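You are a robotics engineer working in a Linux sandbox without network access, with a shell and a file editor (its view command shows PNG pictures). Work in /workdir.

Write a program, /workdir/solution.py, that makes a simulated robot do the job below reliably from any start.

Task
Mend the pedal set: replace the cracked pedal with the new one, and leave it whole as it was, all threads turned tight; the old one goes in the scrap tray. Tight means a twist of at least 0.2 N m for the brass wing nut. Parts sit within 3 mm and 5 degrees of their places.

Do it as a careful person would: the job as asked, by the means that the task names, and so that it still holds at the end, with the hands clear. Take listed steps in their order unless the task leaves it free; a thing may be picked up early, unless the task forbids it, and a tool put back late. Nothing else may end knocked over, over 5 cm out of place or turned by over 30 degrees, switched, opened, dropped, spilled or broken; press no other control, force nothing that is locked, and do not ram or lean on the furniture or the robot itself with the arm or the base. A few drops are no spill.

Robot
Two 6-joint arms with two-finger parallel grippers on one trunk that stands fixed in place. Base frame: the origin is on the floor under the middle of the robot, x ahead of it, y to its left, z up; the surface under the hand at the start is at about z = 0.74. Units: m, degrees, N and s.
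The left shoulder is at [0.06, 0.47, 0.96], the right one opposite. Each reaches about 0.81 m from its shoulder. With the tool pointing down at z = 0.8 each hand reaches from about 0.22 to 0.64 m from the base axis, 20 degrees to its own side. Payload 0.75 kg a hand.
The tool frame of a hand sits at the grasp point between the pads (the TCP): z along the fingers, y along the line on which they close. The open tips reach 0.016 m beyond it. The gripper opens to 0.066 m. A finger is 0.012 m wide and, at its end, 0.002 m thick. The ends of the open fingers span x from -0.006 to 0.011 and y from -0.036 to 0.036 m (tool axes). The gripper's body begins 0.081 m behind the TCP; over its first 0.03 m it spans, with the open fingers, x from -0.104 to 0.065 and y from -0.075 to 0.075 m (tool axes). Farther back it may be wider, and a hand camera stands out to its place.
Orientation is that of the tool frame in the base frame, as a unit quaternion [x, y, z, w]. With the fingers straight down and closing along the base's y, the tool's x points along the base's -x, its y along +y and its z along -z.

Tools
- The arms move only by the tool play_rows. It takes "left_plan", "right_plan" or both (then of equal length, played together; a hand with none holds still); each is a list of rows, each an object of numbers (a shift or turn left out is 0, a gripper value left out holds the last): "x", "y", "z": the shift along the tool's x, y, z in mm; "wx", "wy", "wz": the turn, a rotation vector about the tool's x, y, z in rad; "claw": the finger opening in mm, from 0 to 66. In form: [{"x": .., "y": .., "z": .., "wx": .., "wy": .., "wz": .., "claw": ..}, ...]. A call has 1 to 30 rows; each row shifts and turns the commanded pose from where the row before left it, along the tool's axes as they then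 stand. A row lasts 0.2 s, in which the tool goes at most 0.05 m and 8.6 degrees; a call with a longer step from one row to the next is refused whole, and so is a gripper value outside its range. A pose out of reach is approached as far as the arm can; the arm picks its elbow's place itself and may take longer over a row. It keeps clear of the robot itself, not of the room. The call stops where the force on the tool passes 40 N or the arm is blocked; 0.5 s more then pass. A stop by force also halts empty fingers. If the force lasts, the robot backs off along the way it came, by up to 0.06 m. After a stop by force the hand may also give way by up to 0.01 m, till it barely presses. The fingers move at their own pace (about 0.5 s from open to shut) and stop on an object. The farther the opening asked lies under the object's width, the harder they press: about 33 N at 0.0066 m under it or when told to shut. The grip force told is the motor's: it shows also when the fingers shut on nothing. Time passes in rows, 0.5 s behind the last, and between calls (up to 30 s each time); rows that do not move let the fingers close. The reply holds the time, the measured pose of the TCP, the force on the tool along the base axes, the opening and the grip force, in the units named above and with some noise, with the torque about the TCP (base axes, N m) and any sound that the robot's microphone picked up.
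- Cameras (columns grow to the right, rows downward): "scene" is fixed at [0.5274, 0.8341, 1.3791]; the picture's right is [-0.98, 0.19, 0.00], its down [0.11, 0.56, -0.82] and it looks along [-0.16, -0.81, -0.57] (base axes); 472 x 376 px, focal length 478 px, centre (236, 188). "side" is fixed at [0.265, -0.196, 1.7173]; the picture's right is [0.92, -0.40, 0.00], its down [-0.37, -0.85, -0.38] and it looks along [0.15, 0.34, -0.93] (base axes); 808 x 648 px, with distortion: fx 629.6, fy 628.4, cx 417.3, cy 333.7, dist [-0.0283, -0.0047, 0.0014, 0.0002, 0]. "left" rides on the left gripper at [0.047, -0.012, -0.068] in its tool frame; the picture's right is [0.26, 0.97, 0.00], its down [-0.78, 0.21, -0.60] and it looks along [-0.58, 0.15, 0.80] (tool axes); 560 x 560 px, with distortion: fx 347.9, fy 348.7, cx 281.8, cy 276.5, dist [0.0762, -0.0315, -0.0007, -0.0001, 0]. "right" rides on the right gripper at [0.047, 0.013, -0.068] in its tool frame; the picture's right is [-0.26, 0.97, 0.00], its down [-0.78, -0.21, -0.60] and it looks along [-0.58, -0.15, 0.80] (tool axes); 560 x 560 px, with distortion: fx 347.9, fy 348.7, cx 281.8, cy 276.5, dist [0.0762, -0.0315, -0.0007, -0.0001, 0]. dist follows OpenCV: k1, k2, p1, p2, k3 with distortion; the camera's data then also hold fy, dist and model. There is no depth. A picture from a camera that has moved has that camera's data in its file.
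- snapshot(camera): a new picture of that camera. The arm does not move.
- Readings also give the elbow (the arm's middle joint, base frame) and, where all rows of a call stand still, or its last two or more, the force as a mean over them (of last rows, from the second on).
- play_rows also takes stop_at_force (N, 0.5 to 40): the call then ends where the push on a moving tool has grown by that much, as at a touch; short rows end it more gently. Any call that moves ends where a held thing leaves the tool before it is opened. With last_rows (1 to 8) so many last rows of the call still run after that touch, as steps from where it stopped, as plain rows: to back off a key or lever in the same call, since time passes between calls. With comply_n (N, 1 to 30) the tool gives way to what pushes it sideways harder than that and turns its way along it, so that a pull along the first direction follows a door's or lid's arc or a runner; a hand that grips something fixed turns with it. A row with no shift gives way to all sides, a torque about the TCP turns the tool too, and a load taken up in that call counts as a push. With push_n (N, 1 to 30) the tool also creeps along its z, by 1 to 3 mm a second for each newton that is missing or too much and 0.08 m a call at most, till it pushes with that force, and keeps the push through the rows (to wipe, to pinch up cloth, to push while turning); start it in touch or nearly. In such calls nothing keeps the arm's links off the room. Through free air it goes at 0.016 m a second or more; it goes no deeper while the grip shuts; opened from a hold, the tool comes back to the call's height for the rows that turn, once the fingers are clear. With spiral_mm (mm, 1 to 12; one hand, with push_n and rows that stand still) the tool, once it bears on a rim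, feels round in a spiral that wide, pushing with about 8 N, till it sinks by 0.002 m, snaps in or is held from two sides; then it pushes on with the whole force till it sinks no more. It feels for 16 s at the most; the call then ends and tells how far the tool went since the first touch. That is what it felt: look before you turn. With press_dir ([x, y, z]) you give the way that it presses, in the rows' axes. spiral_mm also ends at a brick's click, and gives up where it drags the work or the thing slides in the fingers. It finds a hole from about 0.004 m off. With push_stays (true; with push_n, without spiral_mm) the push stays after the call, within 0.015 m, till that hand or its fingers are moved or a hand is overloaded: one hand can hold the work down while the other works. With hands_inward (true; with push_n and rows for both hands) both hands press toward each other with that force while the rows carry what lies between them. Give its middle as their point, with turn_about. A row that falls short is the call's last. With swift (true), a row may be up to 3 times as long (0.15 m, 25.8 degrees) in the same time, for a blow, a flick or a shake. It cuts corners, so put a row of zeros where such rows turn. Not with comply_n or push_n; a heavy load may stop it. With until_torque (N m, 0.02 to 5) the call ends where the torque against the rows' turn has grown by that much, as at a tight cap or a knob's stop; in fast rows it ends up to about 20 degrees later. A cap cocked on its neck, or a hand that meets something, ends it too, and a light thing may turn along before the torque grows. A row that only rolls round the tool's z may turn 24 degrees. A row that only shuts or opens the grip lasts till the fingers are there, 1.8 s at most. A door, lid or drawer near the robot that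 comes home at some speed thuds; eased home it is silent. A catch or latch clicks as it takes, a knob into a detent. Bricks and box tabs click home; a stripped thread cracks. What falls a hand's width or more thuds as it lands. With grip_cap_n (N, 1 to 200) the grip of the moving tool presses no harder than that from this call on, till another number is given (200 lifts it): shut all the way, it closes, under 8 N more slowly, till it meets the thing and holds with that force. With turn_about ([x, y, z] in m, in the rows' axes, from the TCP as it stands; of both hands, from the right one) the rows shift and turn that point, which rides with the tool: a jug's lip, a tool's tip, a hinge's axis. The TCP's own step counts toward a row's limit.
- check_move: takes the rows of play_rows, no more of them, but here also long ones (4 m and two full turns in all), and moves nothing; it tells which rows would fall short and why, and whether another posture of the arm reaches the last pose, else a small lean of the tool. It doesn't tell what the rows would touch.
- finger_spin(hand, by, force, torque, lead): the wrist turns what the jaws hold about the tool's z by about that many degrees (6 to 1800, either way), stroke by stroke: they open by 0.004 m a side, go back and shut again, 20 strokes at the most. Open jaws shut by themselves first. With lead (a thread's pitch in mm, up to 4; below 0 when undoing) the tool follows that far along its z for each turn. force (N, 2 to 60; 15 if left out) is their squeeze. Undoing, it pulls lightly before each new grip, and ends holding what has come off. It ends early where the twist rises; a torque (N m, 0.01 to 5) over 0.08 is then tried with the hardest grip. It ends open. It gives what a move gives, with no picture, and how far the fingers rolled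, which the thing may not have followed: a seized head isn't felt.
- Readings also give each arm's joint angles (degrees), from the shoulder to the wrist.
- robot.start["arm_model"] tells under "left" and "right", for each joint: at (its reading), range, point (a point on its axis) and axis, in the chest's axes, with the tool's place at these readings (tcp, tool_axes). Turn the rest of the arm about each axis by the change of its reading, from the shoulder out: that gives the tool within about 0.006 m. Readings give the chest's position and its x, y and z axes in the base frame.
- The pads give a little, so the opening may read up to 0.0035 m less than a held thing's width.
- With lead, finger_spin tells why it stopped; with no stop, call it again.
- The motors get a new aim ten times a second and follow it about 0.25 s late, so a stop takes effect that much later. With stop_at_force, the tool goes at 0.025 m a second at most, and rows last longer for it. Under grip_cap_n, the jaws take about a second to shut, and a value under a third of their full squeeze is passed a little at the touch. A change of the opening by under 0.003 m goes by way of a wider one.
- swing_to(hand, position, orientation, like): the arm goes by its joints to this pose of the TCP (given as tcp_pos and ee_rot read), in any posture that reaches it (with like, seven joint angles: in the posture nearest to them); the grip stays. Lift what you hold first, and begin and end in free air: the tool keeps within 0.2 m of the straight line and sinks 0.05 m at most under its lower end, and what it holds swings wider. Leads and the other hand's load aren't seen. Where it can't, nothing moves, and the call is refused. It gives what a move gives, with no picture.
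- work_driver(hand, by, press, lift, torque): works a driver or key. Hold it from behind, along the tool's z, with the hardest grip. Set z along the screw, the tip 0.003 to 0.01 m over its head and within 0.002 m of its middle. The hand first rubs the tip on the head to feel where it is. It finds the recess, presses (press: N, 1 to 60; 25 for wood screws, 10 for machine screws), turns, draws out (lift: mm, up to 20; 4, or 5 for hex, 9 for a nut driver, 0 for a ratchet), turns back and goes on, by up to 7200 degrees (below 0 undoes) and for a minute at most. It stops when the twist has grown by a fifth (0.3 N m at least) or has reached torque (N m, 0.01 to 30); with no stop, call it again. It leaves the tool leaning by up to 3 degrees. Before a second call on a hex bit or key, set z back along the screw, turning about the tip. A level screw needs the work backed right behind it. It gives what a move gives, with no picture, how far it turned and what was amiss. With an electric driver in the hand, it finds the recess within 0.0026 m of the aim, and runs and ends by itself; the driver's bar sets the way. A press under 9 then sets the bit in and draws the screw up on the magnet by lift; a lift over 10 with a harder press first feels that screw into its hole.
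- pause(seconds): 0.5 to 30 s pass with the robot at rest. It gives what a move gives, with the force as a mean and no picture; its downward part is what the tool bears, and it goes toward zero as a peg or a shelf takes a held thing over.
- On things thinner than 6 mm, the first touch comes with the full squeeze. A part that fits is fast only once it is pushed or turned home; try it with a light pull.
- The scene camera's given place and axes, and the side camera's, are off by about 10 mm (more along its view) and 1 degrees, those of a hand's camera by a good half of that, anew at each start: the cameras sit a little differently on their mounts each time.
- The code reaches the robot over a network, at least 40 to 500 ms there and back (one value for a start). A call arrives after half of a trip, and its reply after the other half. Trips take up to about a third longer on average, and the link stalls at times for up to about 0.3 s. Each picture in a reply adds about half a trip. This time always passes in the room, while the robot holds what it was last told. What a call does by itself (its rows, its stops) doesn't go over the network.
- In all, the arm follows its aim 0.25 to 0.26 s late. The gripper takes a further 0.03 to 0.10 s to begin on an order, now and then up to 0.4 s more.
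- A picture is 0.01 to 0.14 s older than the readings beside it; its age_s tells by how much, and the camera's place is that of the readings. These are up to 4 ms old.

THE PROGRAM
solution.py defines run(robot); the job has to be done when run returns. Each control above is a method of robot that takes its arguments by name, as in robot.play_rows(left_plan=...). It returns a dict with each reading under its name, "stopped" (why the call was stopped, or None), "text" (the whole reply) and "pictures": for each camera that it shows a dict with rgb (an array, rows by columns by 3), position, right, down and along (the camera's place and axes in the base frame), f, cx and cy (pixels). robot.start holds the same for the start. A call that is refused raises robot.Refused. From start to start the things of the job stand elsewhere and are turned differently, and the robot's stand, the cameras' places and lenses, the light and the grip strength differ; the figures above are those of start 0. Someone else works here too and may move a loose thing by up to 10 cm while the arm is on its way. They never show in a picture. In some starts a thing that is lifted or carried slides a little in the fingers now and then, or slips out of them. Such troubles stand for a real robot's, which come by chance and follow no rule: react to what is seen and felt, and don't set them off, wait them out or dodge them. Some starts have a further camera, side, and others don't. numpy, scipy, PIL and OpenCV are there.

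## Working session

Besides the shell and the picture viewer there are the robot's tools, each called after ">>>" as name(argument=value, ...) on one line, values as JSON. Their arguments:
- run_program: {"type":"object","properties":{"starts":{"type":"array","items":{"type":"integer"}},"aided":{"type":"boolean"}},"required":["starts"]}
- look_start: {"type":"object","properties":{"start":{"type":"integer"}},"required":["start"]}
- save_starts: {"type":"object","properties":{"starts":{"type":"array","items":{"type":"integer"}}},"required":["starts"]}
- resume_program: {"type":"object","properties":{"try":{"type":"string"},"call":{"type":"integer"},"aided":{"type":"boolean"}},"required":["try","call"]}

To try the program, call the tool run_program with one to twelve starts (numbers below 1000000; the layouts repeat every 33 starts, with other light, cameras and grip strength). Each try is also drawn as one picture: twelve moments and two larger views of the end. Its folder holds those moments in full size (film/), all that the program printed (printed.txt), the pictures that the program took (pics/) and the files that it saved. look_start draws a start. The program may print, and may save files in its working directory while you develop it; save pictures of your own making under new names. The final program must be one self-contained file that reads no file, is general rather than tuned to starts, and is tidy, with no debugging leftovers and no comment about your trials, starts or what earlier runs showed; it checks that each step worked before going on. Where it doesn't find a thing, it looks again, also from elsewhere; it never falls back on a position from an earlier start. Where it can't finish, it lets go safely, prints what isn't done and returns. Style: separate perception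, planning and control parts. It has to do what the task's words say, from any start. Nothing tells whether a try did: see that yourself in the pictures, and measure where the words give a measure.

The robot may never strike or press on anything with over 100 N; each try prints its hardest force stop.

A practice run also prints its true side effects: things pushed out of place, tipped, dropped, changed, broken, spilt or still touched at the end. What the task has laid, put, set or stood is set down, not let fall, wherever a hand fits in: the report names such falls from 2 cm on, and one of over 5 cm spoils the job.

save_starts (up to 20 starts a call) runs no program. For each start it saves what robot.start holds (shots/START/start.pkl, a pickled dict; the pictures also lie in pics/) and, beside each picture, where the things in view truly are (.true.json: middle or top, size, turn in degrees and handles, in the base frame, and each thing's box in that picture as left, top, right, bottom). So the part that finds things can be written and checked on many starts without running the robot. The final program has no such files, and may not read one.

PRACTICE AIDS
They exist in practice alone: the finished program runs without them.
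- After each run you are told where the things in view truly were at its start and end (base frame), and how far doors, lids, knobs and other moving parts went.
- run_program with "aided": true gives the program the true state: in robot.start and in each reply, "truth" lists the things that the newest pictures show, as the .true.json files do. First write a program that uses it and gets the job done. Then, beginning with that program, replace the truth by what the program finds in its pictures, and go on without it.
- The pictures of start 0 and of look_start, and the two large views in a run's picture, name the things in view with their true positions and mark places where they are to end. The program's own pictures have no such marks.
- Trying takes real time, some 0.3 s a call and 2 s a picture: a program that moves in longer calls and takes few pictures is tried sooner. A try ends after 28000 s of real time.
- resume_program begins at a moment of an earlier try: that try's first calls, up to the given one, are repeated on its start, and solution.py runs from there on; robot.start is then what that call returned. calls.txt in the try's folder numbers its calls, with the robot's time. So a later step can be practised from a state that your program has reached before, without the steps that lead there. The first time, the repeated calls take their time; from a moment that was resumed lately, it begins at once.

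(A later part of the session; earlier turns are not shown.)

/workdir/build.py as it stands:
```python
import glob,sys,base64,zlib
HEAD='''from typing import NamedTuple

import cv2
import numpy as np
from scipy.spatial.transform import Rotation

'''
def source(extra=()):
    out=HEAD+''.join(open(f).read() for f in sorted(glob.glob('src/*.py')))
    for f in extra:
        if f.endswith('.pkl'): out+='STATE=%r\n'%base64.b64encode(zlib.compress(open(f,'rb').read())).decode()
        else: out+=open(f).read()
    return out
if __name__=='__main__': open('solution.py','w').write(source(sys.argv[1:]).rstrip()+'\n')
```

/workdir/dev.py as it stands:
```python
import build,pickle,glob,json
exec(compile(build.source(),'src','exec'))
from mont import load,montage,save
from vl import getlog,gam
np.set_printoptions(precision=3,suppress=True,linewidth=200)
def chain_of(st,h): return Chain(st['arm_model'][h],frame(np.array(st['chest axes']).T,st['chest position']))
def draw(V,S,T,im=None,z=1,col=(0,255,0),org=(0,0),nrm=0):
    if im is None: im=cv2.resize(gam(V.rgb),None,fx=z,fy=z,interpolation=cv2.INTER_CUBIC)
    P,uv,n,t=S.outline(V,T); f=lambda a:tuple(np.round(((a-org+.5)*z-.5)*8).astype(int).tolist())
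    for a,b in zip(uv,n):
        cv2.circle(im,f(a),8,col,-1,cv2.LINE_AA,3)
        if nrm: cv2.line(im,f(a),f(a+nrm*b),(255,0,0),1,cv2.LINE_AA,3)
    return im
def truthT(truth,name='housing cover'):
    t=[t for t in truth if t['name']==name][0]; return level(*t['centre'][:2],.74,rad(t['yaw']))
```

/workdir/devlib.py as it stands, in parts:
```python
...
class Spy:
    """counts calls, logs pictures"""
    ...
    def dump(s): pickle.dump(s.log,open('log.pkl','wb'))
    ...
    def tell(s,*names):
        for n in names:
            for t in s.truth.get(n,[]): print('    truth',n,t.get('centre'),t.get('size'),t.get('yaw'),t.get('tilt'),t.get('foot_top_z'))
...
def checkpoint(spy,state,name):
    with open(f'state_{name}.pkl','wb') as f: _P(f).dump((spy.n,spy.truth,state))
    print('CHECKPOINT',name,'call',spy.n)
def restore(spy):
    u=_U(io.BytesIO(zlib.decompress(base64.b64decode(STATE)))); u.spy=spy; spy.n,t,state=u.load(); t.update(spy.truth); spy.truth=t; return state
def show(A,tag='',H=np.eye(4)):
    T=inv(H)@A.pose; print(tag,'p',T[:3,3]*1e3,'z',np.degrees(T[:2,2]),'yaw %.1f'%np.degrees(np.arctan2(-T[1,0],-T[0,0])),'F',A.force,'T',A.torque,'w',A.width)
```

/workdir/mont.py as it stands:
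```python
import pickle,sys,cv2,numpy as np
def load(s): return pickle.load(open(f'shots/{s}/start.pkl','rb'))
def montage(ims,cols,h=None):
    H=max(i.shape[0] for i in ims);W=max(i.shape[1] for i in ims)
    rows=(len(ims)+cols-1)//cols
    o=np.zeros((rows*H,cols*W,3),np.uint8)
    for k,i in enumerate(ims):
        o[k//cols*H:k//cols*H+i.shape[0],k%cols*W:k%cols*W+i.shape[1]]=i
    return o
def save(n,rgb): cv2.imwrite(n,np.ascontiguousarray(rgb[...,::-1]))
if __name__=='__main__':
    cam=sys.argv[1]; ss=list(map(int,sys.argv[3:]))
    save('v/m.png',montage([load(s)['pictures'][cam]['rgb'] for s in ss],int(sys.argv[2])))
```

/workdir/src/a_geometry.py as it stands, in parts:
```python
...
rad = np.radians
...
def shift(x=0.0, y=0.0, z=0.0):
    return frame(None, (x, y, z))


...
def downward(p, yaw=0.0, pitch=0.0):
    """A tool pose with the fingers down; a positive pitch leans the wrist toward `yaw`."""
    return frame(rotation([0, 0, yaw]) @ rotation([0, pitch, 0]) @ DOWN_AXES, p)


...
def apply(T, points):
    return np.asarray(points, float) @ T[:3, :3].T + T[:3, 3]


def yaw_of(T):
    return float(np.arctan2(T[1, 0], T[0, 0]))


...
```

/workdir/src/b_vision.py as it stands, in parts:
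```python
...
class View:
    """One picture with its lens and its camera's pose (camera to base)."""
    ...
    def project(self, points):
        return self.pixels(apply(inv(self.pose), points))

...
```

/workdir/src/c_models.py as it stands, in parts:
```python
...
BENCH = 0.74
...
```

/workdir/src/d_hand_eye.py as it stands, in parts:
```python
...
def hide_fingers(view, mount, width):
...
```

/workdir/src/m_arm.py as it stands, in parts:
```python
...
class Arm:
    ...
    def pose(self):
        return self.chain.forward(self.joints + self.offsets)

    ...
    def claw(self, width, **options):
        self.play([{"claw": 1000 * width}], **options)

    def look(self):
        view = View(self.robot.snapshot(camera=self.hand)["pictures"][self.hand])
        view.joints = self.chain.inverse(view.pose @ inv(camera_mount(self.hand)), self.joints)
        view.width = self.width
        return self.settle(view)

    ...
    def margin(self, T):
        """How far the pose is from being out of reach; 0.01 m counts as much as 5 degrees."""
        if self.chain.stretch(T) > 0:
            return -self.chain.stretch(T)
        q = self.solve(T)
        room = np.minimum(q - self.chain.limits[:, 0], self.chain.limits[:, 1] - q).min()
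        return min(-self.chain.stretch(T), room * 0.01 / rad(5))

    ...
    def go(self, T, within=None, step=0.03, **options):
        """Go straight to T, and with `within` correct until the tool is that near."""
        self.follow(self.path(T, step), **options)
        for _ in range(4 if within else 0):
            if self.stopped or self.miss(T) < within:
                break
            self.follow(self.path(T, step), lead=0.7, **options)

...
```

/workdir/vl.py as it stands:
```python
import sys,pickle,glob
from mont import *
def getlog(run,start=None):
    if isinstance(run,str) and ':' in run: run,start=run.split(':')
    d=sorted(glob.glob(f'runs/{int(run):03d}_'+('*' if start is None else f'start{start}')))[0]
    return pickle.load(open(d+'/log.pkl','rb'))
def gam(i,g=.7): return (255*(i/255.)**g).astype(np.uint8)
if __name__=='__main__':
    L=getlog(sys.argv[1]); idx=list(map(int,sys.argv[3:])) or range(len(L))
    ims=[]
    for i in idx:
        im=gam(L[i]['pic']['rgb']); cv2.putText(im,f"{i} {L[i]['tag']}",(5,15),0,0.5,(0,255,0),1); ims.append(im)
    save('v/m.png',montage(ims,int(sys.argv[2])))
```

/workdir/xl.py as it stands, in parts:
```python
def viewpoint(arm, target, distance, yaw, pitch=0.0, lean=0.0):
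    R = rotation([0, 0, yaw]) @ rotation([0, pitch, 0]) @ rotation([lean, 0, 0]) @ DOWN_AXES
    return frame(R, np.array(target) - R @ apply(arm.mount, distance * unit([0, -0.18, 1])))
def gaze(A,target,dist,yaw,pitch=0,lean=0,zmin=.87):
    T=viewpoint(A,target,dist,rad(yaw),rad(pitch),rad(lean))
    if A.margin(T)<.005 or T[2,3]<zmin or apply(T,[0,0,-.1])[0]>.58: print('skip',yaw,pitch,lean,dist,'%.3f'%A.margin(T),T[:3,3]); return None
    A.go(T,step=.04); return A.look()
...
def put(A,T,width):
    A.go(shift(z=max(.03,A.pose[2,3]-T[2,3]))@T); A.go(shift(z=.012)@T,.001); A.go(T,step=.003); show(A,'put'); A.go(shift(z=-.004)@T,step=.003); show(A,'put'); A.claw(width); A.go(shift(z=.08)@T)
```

View /workdir/v/m.png

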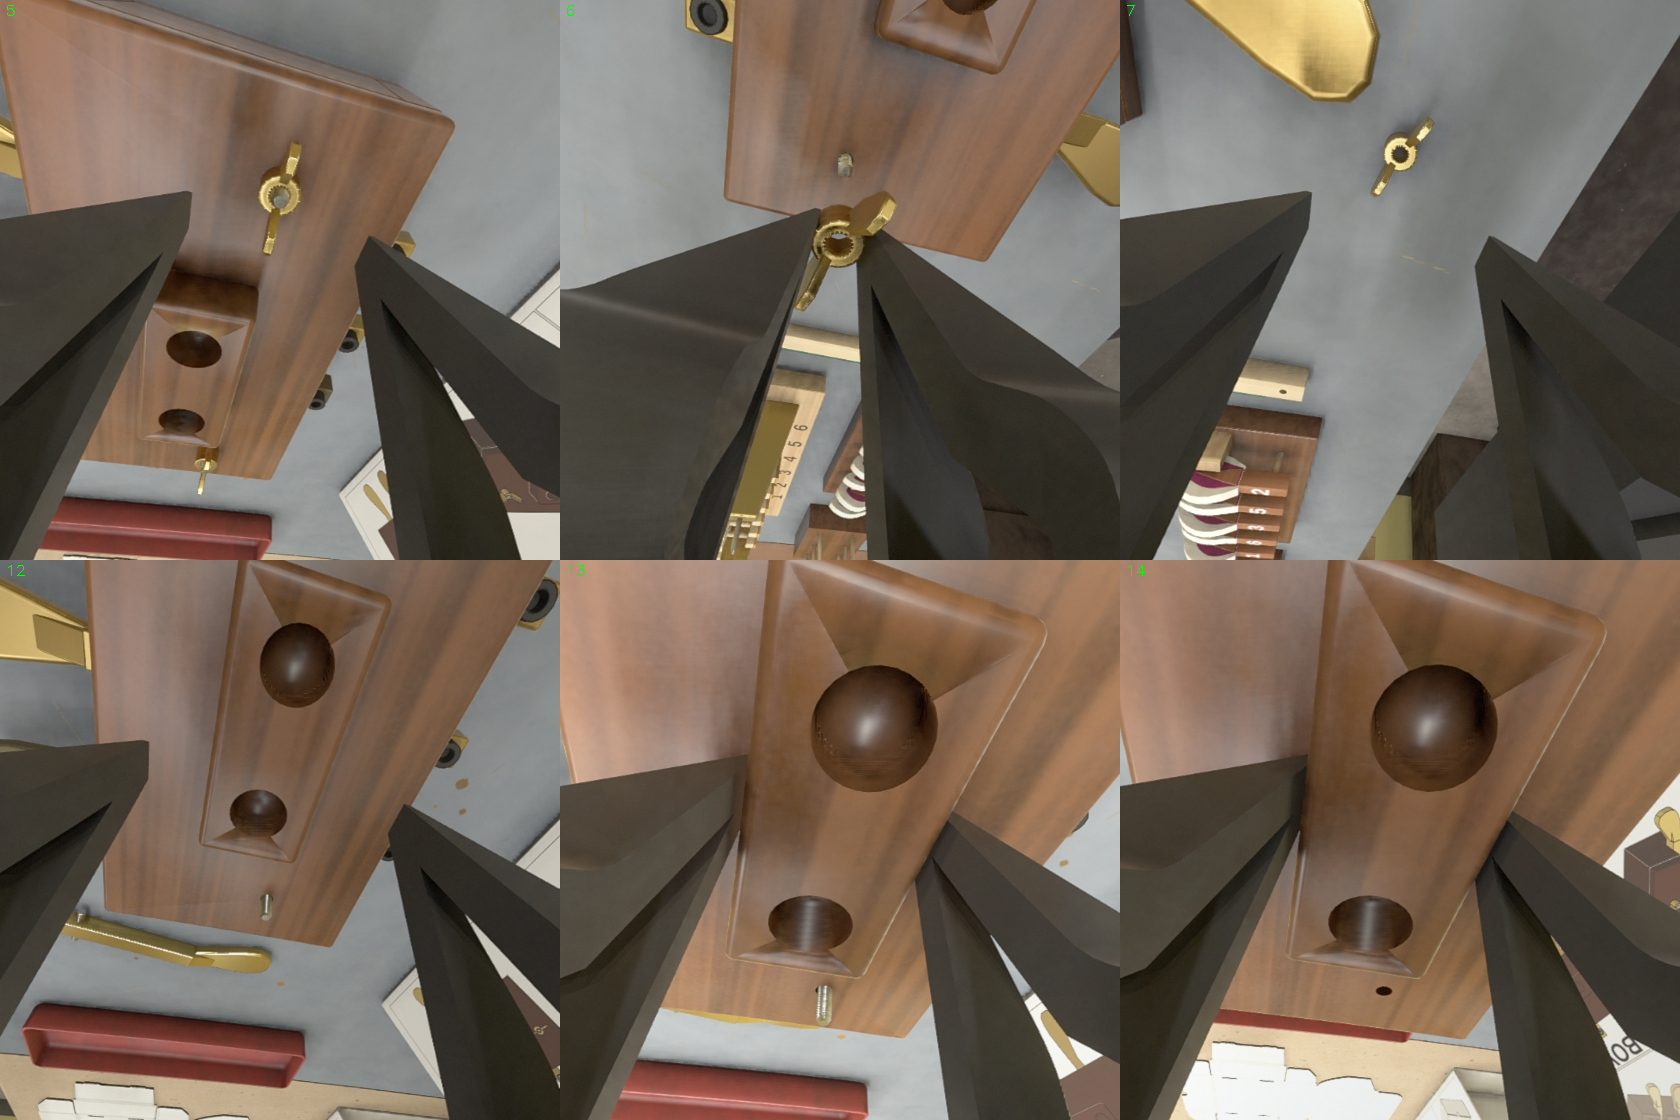

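```bash
cd /workdir && cat > e.py <<'E'
def run(robot):
    R=Spy(robot); A,B,H,G=restore(R)
    try:
        # show the cover to the right camera
        c=np.array([.40,.10,.98]); A.go(downward(c,rad(-90)+0*yaw_of(G)))
        for yaw,pitch,z in ((90,-50,0),(60,-65,0)):
            T=viewpoint(B,c-[0,0,.03],.26,rad(yaw),rad(pitch)); print(T[:3,3],B.margin(T))
            if B.margin(T)>0 and T[2,3]>.82: B.go(T); R.tag='cover'; B.look(); R.tell('housing cover')
        B.go(downward([.3,-.3,1.0]))
        T=downward([.40,-.035,BENCH+.13],rad(0))
        print(A.margin(T))
        T=downward([.43,.41,BENCH+.15],rad(0)); A.go(shift(z=.1)@T); A.go(shift(z=-.08)@T,.001); z=.07
        while z>.028:
            z-=.003; A.go(downward([.43,.41,BENCH+z],0),step=.003); show(A,'%.3f'%z)
            if A.pose[2,3]>BENCH+z+.003 or A.stopped: break
        A.claw(.066); A.go(shift(z=.12)@A.pose); R.tag='put'; A.look(); R.tell('housing cover','keeper bar','pedal housing')
        checkpoint(R,(A,B,H),'cover_off')
        R.tag='open'
        for tg,d,y,p,l in (((0,0),.3,0,20,0),((0,0),.26,-90,25,0),((0,0),.26,90,25,0),((0,0),.26,-150,25,0),((0,0),.26,0,-15,0),((.07,0),.17,0,20,0),((.07,0),.17,-90,20,0),((-.07,0),.17,0,20,0),((-.07,0),.17,90,20,0),((.07,.0),.18,-150,20,0)):
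            gaze(A,apply(H,[*tg,.05]),d,y,p,l,zmin=.85)
    finally: R.dump()
E
python3 build.py xl.py devlib.py runs/011_start28/state_cover_up.pkl e.py
```

```text
(no output)
```

>>> resume_program(try="011_start28", call=328, aided=true)

```text
start 28: the program ran to its end; ended at 479 s after 35 calls; force stops 3, the hardest at 48 N; side effects: none; picture: runs/012_start28/film.png
truly, at the start (base frame, m): pedal housing middle [0.453, 0.217, 0.783], turned -91.0 degrees; left pedal middle [0.424, 0.284, 0.779], turned -91.0 degrees; middle pedal middle [0.423, 0.217, 0.779], turned -91.0 degrees; new pedal middle [0.381, -0.015, 0.75], turned 78.0 degrees; housing cover middle [0.453, 0.217, 0.815], turned -91.0 degrees; brass wing nut middle [0.472, 0.309, 0.822], turned -91.0 degrees; brass wing nut middle [0.47, 0.125, 0.822], turned -91.0 degrees; cracked pedal middle [0.422, 0.151, 0.779], turned -91.0 degrees; brass scrap top [0.427, -0.202, 0.744], turned -90.0 degrees; felt hammer head middle [0.339, 0.565, 0.779], turned -90.0 degrees; scrap tray middle [0.427, -0.202, 0.754], turned -90.0 degrees; hammer rest rail middle [0.432, 0.492, 0.748], turned -1.0 degrees; felt hammer head middle [0.339, 0.597, 0.779], turned -90.0 degrees; felt hammer head middle [0.339, 0.629, 0.779], turned -90.0 degrees; felt hammer head middle [0.339, 0.661, 0.779], turned -90.0 degrees; head rack middle [0.335, 0.645, 0.761], turned -90.0 degrees
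truly, at the end (base frame, m): pedal housing middle [0.451, 0.217, 0.783], turned -91.0 degrees; left pedal middle [0.422, 0.284, 0.779], turned -91.0 degrees; middle pedal middle [0.421, 0.218, 0.779], turned -91.0 degrees; new pedal middle [0.381, -0.015, 0.75], turned 78.0 degrees; keeper bar middle [0.469, 0.217, 0.79], turned -91.0 degrees; housing cover middle [0.431, 0.403, 0.787], turned -1.0 degrees; brass wing nut middle [0.284, 0.327, 0.749], turned -113.0 degrees; brass wing nut middle [0.287, 0.387, 0.749], turned -113.0 degrees; cracked pedal middle [0.421, 0.151, 0.779], turned -91.0 degrees; brass scrap top [0.427, -0.202, 0.744], turned -90.0 degrees; white mailer left inner wall middle [0.355, -0.393, 0.741], turned to 0.0 degrees (shut 90.0, open 0.0); white mailer left wall top middle [0.355, -0.425, 0.741], turned to 0.0 degrees (shut 90.0, open 0.0); scrap tray middle [0.427, -0.202, 0.754], turned -90.0 degrees; leaflet middle [0.747, 0.133, 0.873], turned -94.0 degrees; white mailer left front ear middle [0.268, -0.464, 0.741], turned to -0.0 degrees (shut 90.0, open 0.0); white mailer left outer wall middle [0.355, -0.457, 0.741], turned to -0.0 degrees (shut 90.0, open 0.0)
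truly, parts that move: white mailer left inner wall turns from 90 (shut) to 0 (open) degrees: 0 at the start, 0 to 0 on the way, 0 at the end; white mailer left wall top turns from 90 (shut) to 0 (open) degrees: 0 at the start, 0 to 0 on the way, 0 at the end; white mailer left outer wall turns from 90 (shut) to 0 (open) degrees: -0 at the start, -0 to -0 on the way, -0 at the end; white mailer left back ear turns from 90 (shut) to 0 (open) degrees: 0 at the start, 0 to 0 on the way, 0 at the end; white mailer front wall turns from 90 (shut) to 0 (open) degrees: 0 at the start, 0 to 0 on the way, 0 at the end; white mailer left front ear turns from 90 (shut) to 0 (open) degrees: -0 at the start, -0 to -0 on the way, -0 at the end
[ 0.38 -0.07  1.01] 0.11379192819545891
    truth housing cover [0.396, 0.095, 0.964] [0.25, 0.135, 0.038] -91.0 0 [0.945, 0.984]
[ 0.3  -0.04  0.96] -0.018130758377129193
-0.012803648204892326
  [335] stopped in row 1 (left hand): the force on the tool passed its limit at 40 N (the readings are from after the stop); the commanded pose is now the measured one
0.067 p [434.6  411.99 819.07] z [ 1.34 -0.43] yaw 0.4 F [-7.2  4.  25.2] T [-1.56  0.36 -0.34] w 0.0444
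    truth housing cover [0.431, 0.403, 0.787] [0.25, 0.135, 0.038] -1.0 27 [0.74, 0.835]
    truth keeper bar [0.469, 0.217, 0.79] [0.212, 0.024, 0.012] -91.0 0 [0.784, 0.796]
    truth pedal housing [0.451, 0.217, 0.783] [0.25, 0.136, 0.086] -91.0 0 [0.74, 0.825]
CHECKPOINT cover_off call 339
```

```bash
cd /workdir && python3 vl.py 12 3 0 1 2 3 4 5; cp v/m.png v/m1.png; python3 vl.py 12 3 6 7 8 9 10 11
```

```text
(no output)
```

View /workdir/v/m1.png

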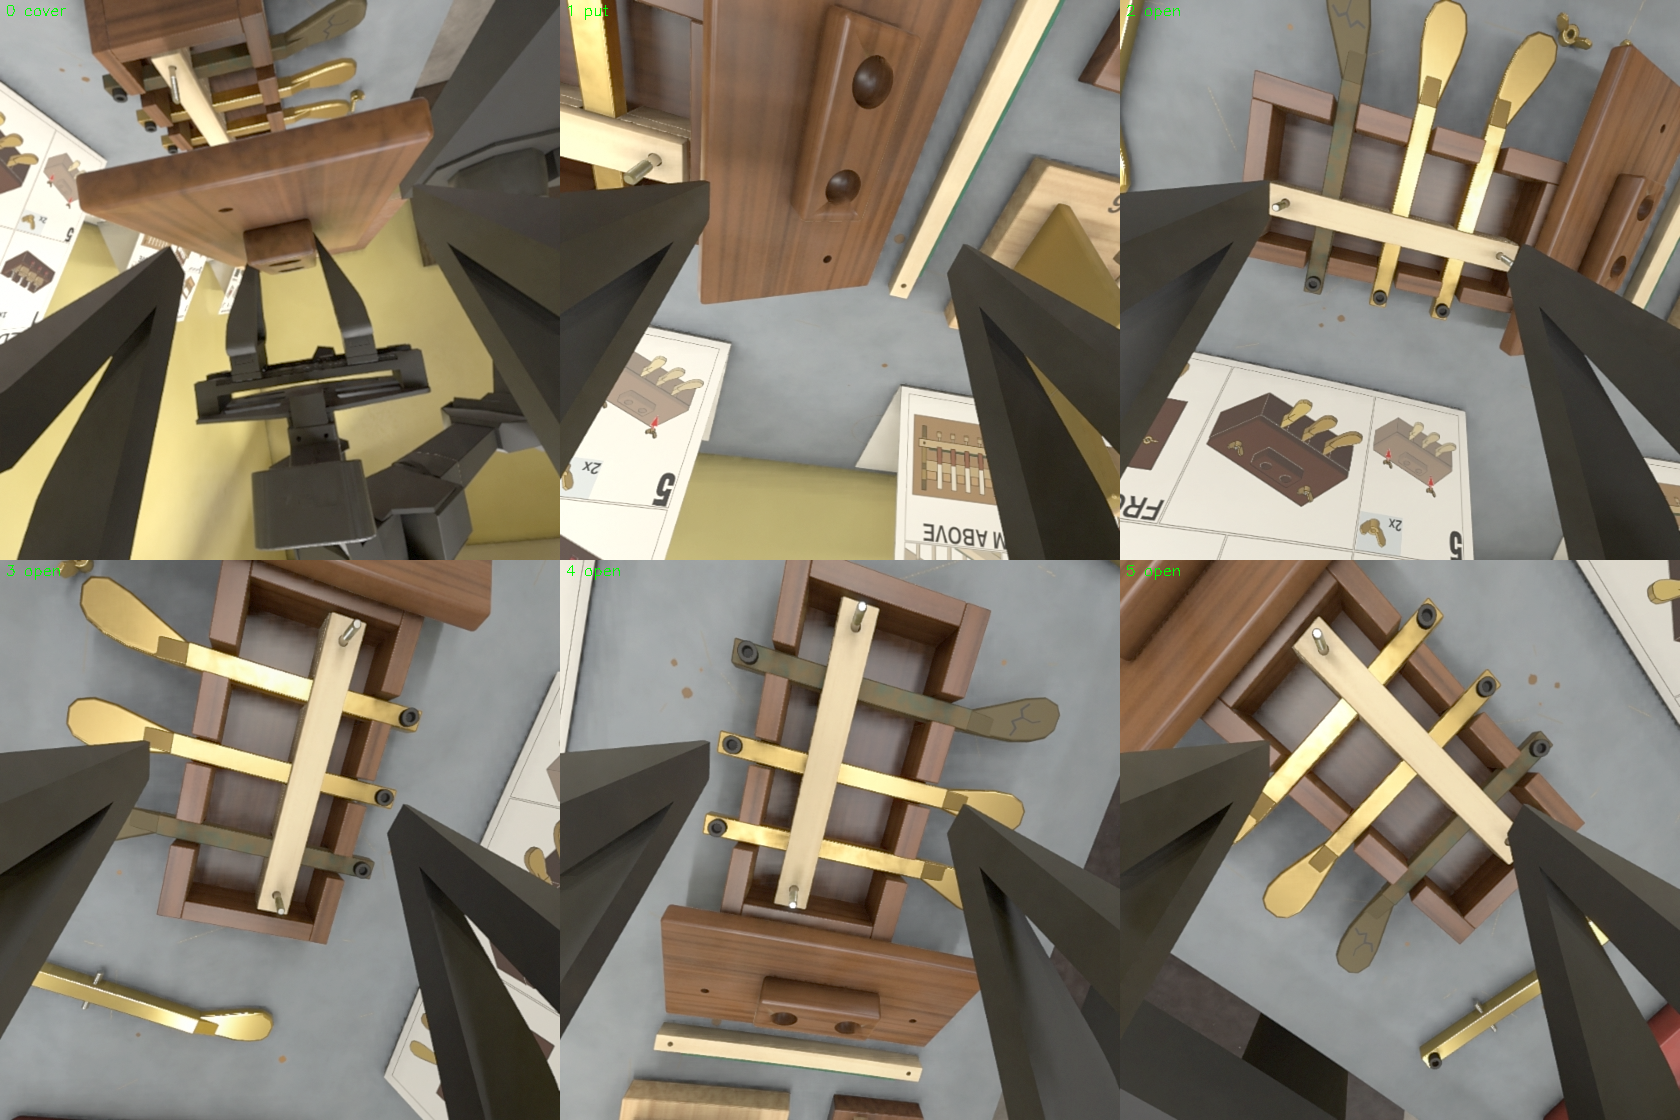

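View /workdir/v/m.png

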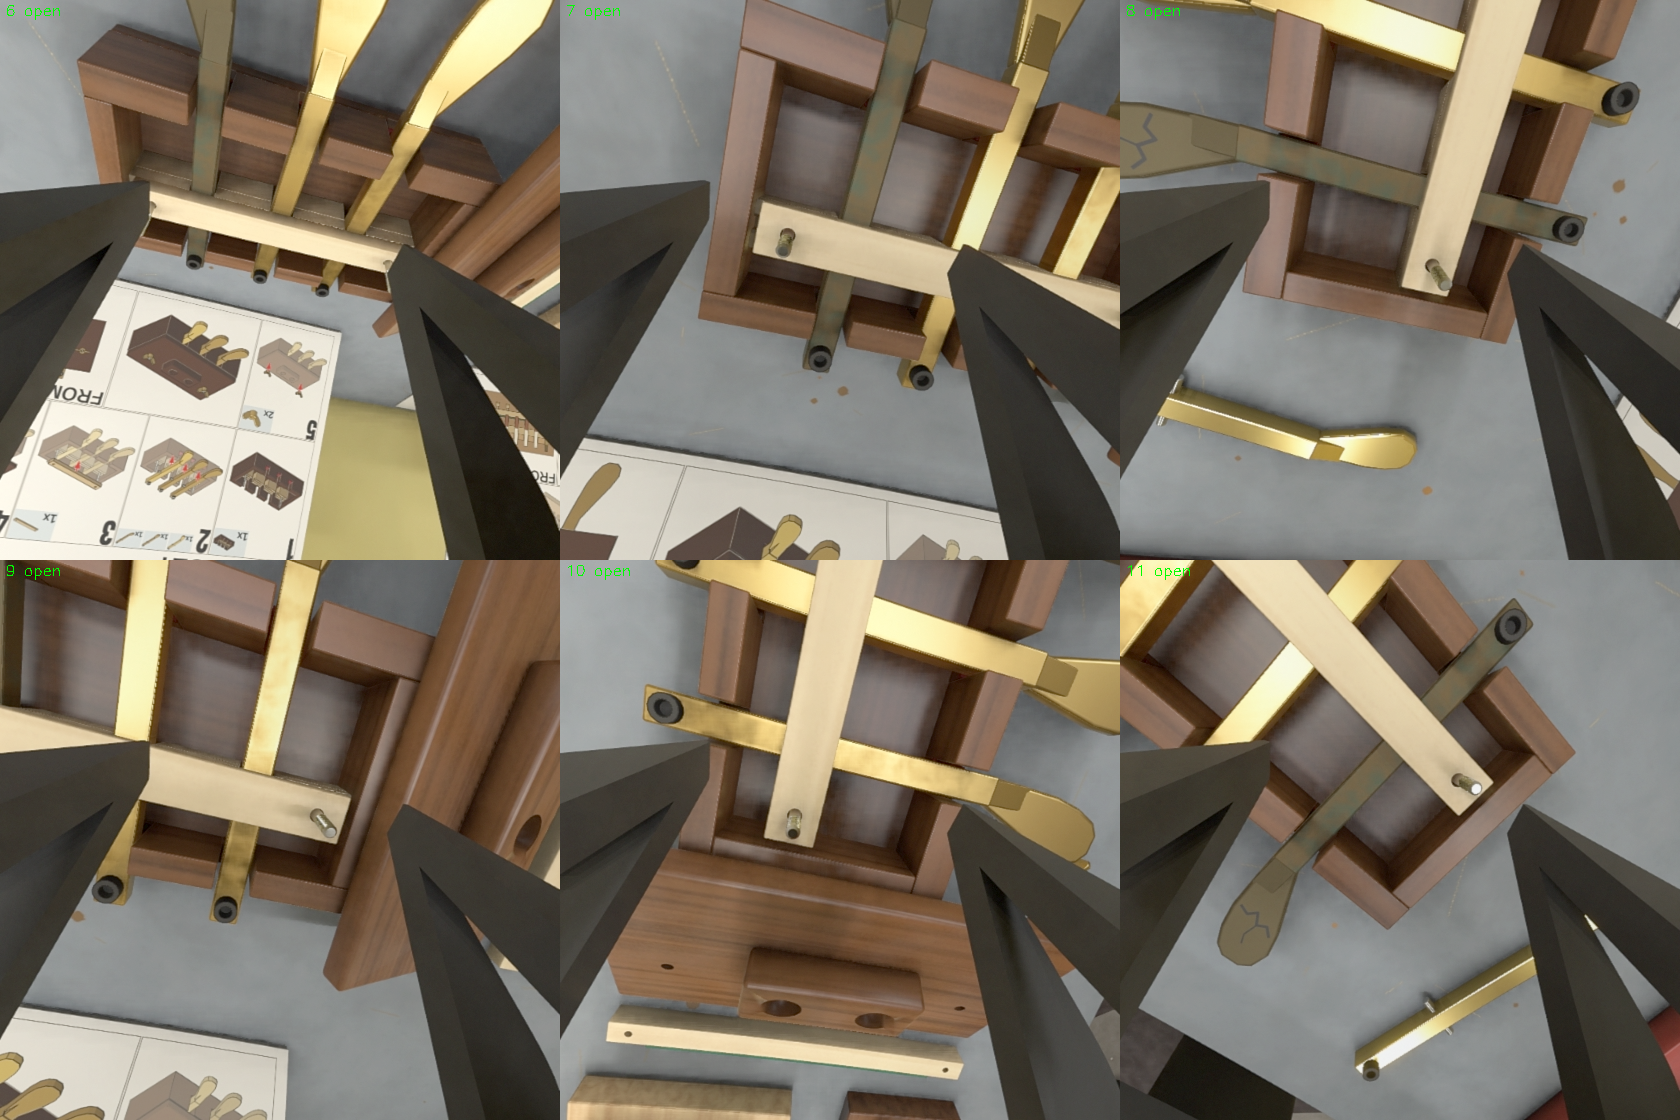

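```bash
cd /workdir && cat >> dev.py <<'E'
def views(run,idx=None):
    L=getlog(run); out=[]
    for i in (idx if idx is not None else range(len(L))):
        e=L[i]; V=View(e['pic']); V.e=e
        if 'tool' in e: V.tool=e['tool']; V.joints=e['joints']; V.width=e['width']; V.pose=e['tool']@e['mount']; V.mount=e['mount']; hide_fingers(V,e['mount'],e['width'])
        out.append(V)
    return out
def ortho(V,T,xr,yr,z,res=.00025,grid=.01,mask=False):
    xs=np.arange(xr[0],xr[1],res)+res/2; ys=np.arange(yr[1],yr[0],-res)-res/2
    X,Y=np.meshgrid(xs,ys); uv=V.project(apply(T,np.stack([X,Y,np.full_like(X,z)],-1))).astype(np.float32)
    im=cv2.remap(gam(V.rgb),uv,None,cv2.INTER_CUBIC)
    if grid:
        for x in np.arange(np.ceil(xr[0]/grid),xr[1]/grid):
            for y in np.arange(np.ceil(yr[0]/grid),yr[1]/grid):
                p=(int((x*grid-xr[0])/res),int((yr[1]-y*grid)/res)); cv2.circle(im,p,2 if x%5==0 and y%5==0 else 1,(255,0,0) if x==0 or y==0 else (0,255,0),-1)
    return im
def state(path):
    import io,builtins
    class U(pickle.Unpickler):
        def persistent_load(s,i): return None
    builtins._G=globals(); return U(open(path,'rb')).load()[2]
E
cat > t5.py <<'E'
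from dev import *
A,B,H=state('runs/012_start28/state_cover_off.pkl')
V=views(12)
save('v/m.png',montage([ortho(V[i],H,(-.135,.135),(-.16,.10),z,res=.00035) for i,z in ((3,.056),(4,.056),(3,.043),(4,.043))],2))
E
python3 t5.py
```

```text
(no output)
```

View /workdir/v/m.png

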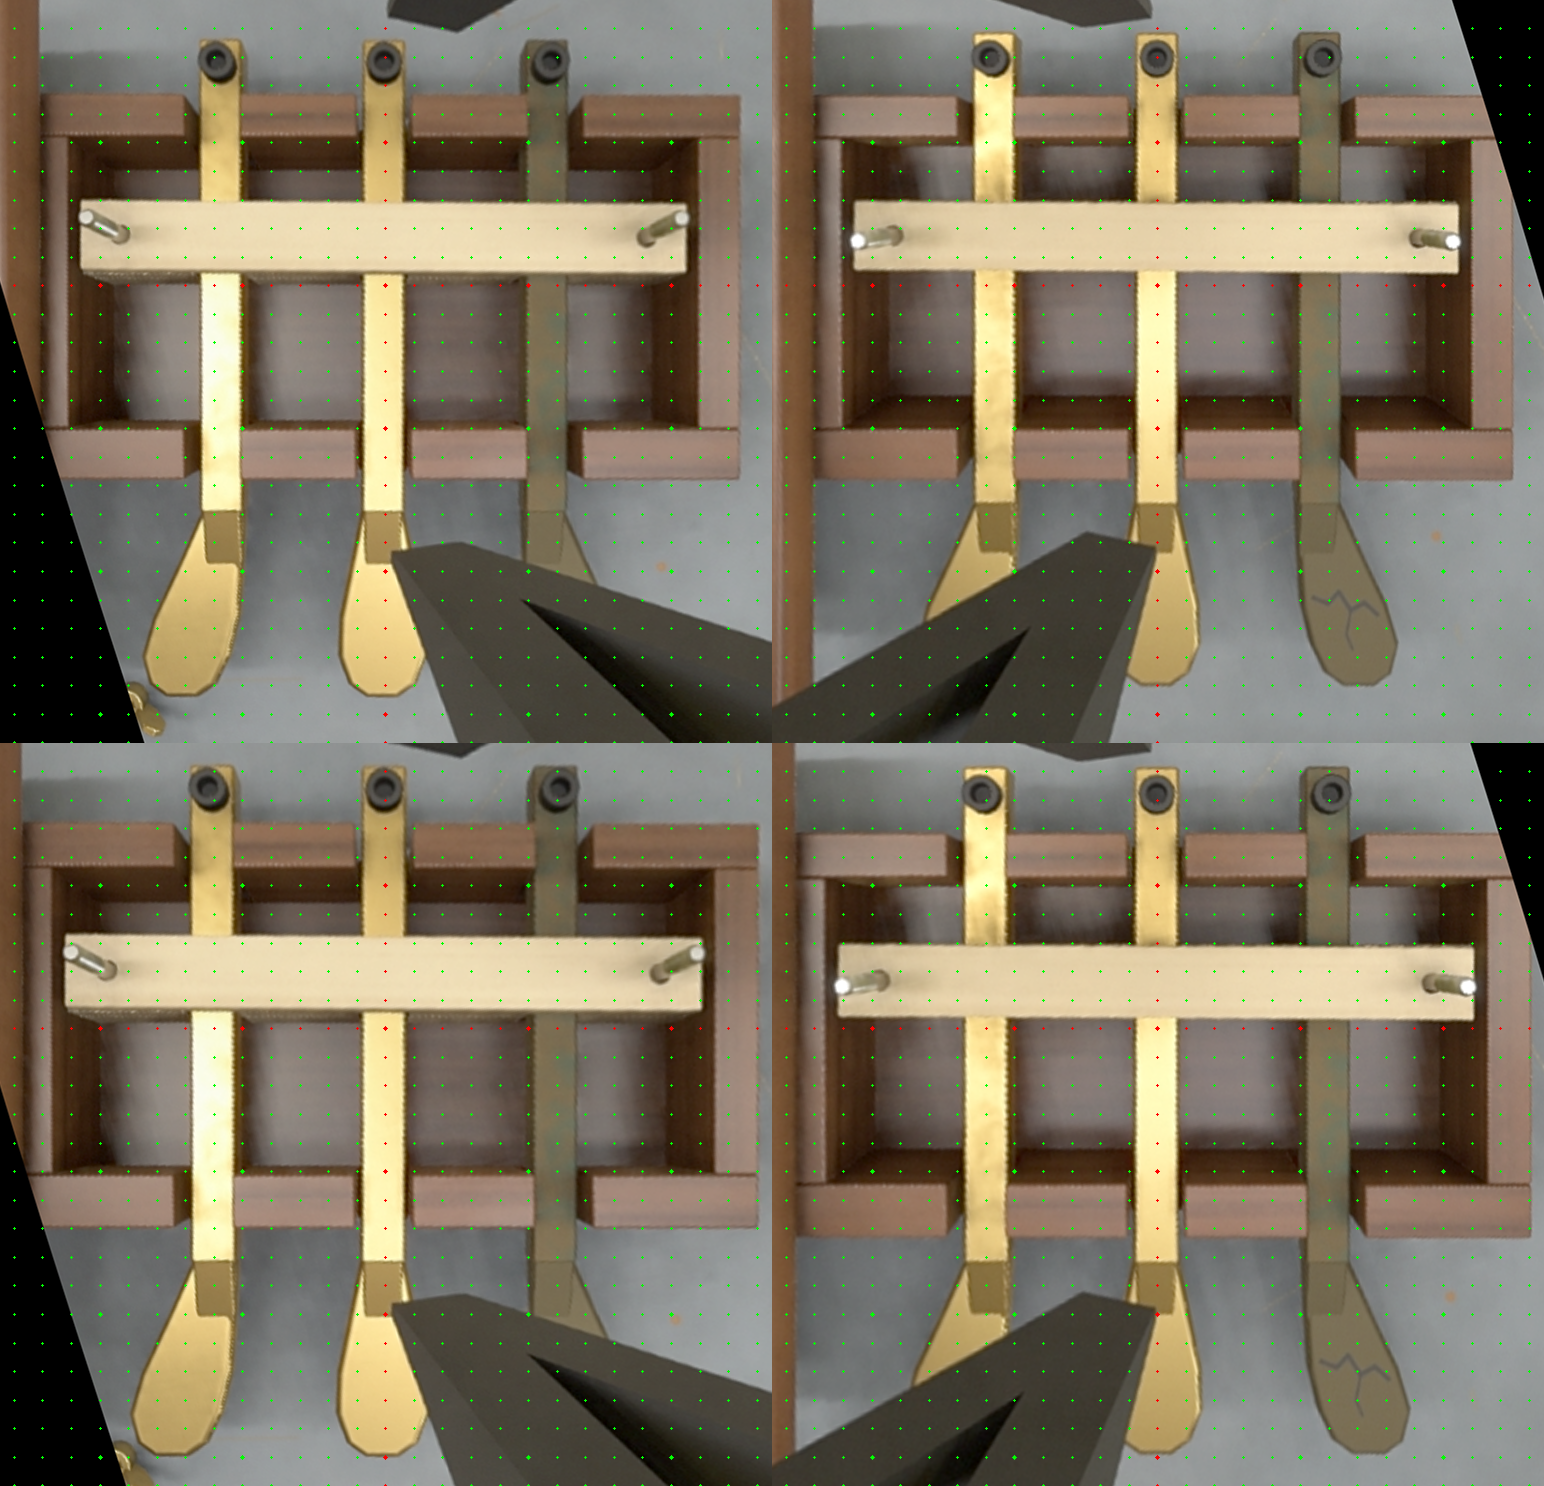

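```bash
cd /workdir
cat > e.py <<'E'
def run(robot):
    R=Spy(robot); A,B,H=restore(R); R.n=363
    try:
        G=H@downward([0,.018,.0625],0); A.claw(.044)
        A.go(shift(z=.06)@G,.001); R.tag='bar'; A.look(); A.go(G,.0005,step=.01); A.claw(0); show(A,'bar',H); A.look()
        for z in (.01,.02,.035,.06):
            A.go(shift(z=z)@G,.001,step=.005); show(A,'lift',H)
        A.look(); R.tell('keeper bar')
        T=downward([.572,.21,BENCH+.0185],yaw_of(H)); print(A.margin(T)); put(A,T,.044); A.look(); R.tell('keeper bar')
        R.tag='nobar'; A.claw(.066)
        for tg,d,y,p,l in (((0,0),.26,-90,25,0),((.06,.018),.15,0,20,0),((.06,.018),.15,-90,20,0)):
            gaze(A,apply(H,[*tg,.04]),d,y,p,l,zmin=.85)
        checkpoint(R,(A,B,H),'bar_off')
        G=H@downward([.06,-.02,.047],rad(90)); A.claw(.036)
        A.go(shift(z=.06)@G,.001); R.tag='pedal'; A.look(); A.go(G,.0005,step=.01); A.claw(0); show(A,'pedal',H); A.look()
        for z in (.01,.02,.035,.07):
            A.go(shift(z=z)@G,.001,step=.005); show(A,'lift',H)
        A.look(); R.tell('cracked pedal')
        checkpoint(R,(A,B,H),'pedal_up')
        T=downward([.40,.045,BENCH+.018],yaw_of(H)+rad(90)); print(A.margin(T)); put(A,T,.036); A.claw(.066); A.look(); R.tell('cracked pedal','new pedal')
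        R.tag='empty'
        for tg,d,y,p,l in (((0,0),.26,-90,25,0),((.06,.018),.15,0,20,0),((.06,.018),.15,-90,20,0),((.06,.018),.17,-150,20,0),((.06,.018),.17,0,-10,0),((.06,.018),.17,-90,-10,0)):
            gaze(A,apply(H,[*tg,.04]),d,y,p,l,zmin=.85)
        R.tag='new'
        for d,y,p,l in ((.27,-90,10,0),(.25,-90,-25,0),(.27,-30,0,0),(.27,-140,0,0)):
            gaze(A,[.38,-.015,.75],d,y,p,l,zmin=.85)
    finally: R.dump()
E
tail -n 2 runs/012_start28/calls.txt; python3 build.py xl.py devlib.py runs/012_start28/state_cover_off.pkl e.py
```

```text
362 478.4 s play_rows
363 478.5 s snapshot
```

>>> resume_program(try="012_start28", call=363, aided=true)

```text
start 28: the program ran to its end; ended at 606 s after 108 calls; force stops 1, the hardest at 40 N; side effects: none; picture: runs/013_start28/film.png
truly, at the start (base frame, m): pedal housing middle [0.453, 0.217, 0.783], turned -91.0 degrees; left pedal middle [0.424, 0.284, 0.779], turned -91.0 degrees; middle pedal middle [0.423, 0.217, 0.779], turned -91.0 degrees; new pedal middle [0.381, -0.015, 0.75], turned 78.0 degrees; housing cover middle [0.453, 0.217, 0.815], turned -91.0 degrees; brass wing nut middle [0.472, 0.309, 0.822], turned -91.0 degrees; brass wing nut middle [0.47, 0.125, 0.822], turned -91.0 degrees; cracked pedal middle [0.422, 0.151, 0.779], turned -91.0 degrees; brass scrap top [0.427, -0.202, 0.744], turned -90.0 degrees; felt hammer head middle [0.339, 0.565, 0.779], turned -90.0 degrees; scrap tray middle [0.427, -0.202, 0.754], turned -90.0 degrees; hammer rest rail middle [0.432, 0.492, 0.748], turned -1.0 degrees; felt hammer head middle [0.339, 0.597, 0.779], turned -90.0 degrees; felt hammer head middle [0.339, 0.629, 0.779], turned -90.0 degrees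; felt hammer head middle [0.339, 0.661, 0.779], turned -90.0 degrees; head rack middle [0.335, 0.645, 0.761], turned -90.0 degrees
truly, at the end (base frame, m): pedal housing middle [0.445, 0.219, 0.783], turned -90.0 degrees; left pedal middle [0.416, 0.285, 0.779], turned -90.0 degrees; middle pedal middle [0.415, 0.218, 0.779], turned -89.0 degrees; new pedal middle [0.381, -0.016, 0.75], turned 78.0 degrees; keeper bar middle [0.576, 0.204, 0.746], turned -91.0 degrees; housing cover middle [0.429, 0.405, 0.787], turned 0.0 degrees; brass wing nut middle [0.284, 0.327, 0.749], turned -113.0 degrees; brass wing nut middle [0.287, 0.387, 0.749], turned -113.0 degrees; cracked pedal middle [0.383, 0.033, 0.75], turned -90.0 degrees; brass scrap top [0.427, -0.202, 0.744], turned -90.0 degrees; white mailer left inner wall middle [0.355, -0.393, 0.741], turned to 0.0 degrees (shut 90.0, open 0.0); white mailer left wall top middle [0.355, -0.425, 0.741], turned to 0.0 degrees (shut 90.0, open 0.0); scrap tray middle [0.427, -0.202, 0.754], turned -90.0 degrees; white mailer left front ear middle [0.268, -0.464, 0.741], turned to -0.0 degrees (shut 90.0, open 0.0); white mailer left outer wall middle [0.355, -0.457, 0.741], turned to -0.0 degrees (shut 90.0, open 0.0); white mailer left back ear middle [0.442, -0.464, 0.741], turned to 0.0 degrees (shut 90.0, open 0.0)
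truly, parts that move: white mailer left inner wall turns from 90 (shut) to 0 (open) degrees: 0 at the start, 0 to 0 on the way, 0 at the end; white mailer left wall top turns from 90 (shut) to 0 (open) degrees: 0 at the start, 0 to 0 on the way, 0 at the end; white mailer left front ear turns from 90 (shut) to 0 (open) degrees: -0 at the start, -0 to -0 on the way, -0 at the end; white mailer left outer wall turns from 90 (shut) to 0 (open) degrees: -0 at the start, -0 to -0 on the way, -0 at the end; white mailer left back ear turns from 90 (shut) to 0 (open) degrees: 0 at the start, 0 to 0 on the way, 0 at the end
bar p [-0.38 16.62 60.81] z [ 0.05 -0.1 ] yaw 0.0 F [ 8.6 -5.4  0.4] T [-0.08 -0.02  0.  ] w 0.0232
lift p [ 0.31 18.11 73.53] z [-0.14 -0.08] yaw 0.2 F [-12.3   6.3   1. ] T [-0.13 -0.02  0.22] w 0.0232
lift p [ 0.36 18.24 84.92] z [0.08 0.17] yaw 0.0 F [-6.   3.3  4.1] T [-0.02  0.29 -0.08] w 0.0232
lift p [ 0.06 17.7  97.32] z [-0.02 -0.23] yaw -0.4 F [-0.5 -1.2 -6.7] T [-0.04 -0.12  0.23] w 0.0232
lift p [  0.12  18.3  123.22] z [0.1  0.13] yaw 0.2 F [0.  0.  2.8] T [-0.07  0.04  0.13] w 0.0232
    truth keeper bar [0.47, 0.217, 0.853] [0.212, 0.024, 0.012] -91.0 0 [0.846, 0.859]
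0.019045698670237955
put p [573.51 207.2  765.35] z [ 0.69 -0.66] yaw -90.6 F [-8.9  4.1  4.8] T [0.09 0.15 0.11] w 0.0232
put p [576.58 210.19 757.38] z [ 0.92 -0.42] yaw -90.4 F [-7.9  5.3  5.7] T [ 0.08  0.13 -0.16] w 0.0232
    truth keeper bar [0.576, 0.204, 0.746] [0.212, 0.024, 0.012] -91.0 0 [0.74, 0.752]
CHECKPOINT bar_off call 412
pedal p [ 59.94 -21.51  45.99] z [ 0.02 -0.32] yaw 90.0 F [ 1.1  0.1 -0.7] T [ 0.02 -0.12  0.01] w 0.0156
lift p [ 60.08 -19.75  58.  ] z [0.11 0.15] yaw 90.1 F [ 3.7 -1.1 -2.6] T [ 0.08  0.07 -0.07] w 0.0156
lift p [ 59.94 -19.9   67.6 ] z [0.21 0.29] yaw 90.2 F [ 3.2 -1.1 -9.7] T [-0.11 -0.11  0.  ] w 0.0156
lift p [ 60.02 -19.4   82.41] z [-0.05 -0.04] yaw 90.2 F [-1.8  2.8 -0.5] T [ 0.01 -0.08 -0.15] w 0.0156
lift p [ 61.36 -18.63 117.8 ] z [0.35 0.47] yaw 89.9 F [ 3.5 -3.  -3.1] T [ 0.02 -0.01 -0.04] w 0.0156
    truth cracked pedal [0.418, 0.15, 0.851] [0.051, 0.246, 0.021] -91.0 1 [0.839, 0.863]
CHECKPOINT pedal_up call 439
0.033693642814474296
put p [400.48  42.67 760.8 ] z [ 0.3  -0.55] yaw -0.2 F [-0.5  0.4 -0.1] T [ 0.09  0.05 -0.16] w 0.0156
put p [400.26  42.58 757.19] z [ 0.07 -0.55] yaw -0.3 F [-4.4  3.1  1.8] T [-0.01  0.37  0.13] w 0.0156
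    truth cracked pedal [0.383, 0.033, 0.75] [0.051, 0.246, 0.021] -90.0 0 [0.74, 0.761]
    truth new pedal [0.381, -0.016, 0.75] [0.051, 0.246, 0.021] 78.0 0 [0.74, 0.761]
```

```bash
cd /workdir && python3 -c "
from vl import *
for i,e in enumerate(getlog(13)): print(i,e['n'],e['tag'],end='; ')"; python3 vl.py 13 3 1 2 4 5 8 9; cp v/m.png v/m1.png; python3 vl.py 13 3 12 13 14 15 17 18
```

```text
0 370 bar; 1 377 bar; 2 394 bar; 3 405 bar; 4 408 nobar; 5 410 nobar; 6 412 nobar; 7 415 pedal; 8 422 pedal; 9 439 pedal; 10 451 pedal; 11 453 empty; 12 455 empty; 13 457 empty; 14 459 empty; 15 461 empty; 16 463 empty; 17 465 new; 18 467 new; 19 469 new; 20 471 new; 
```

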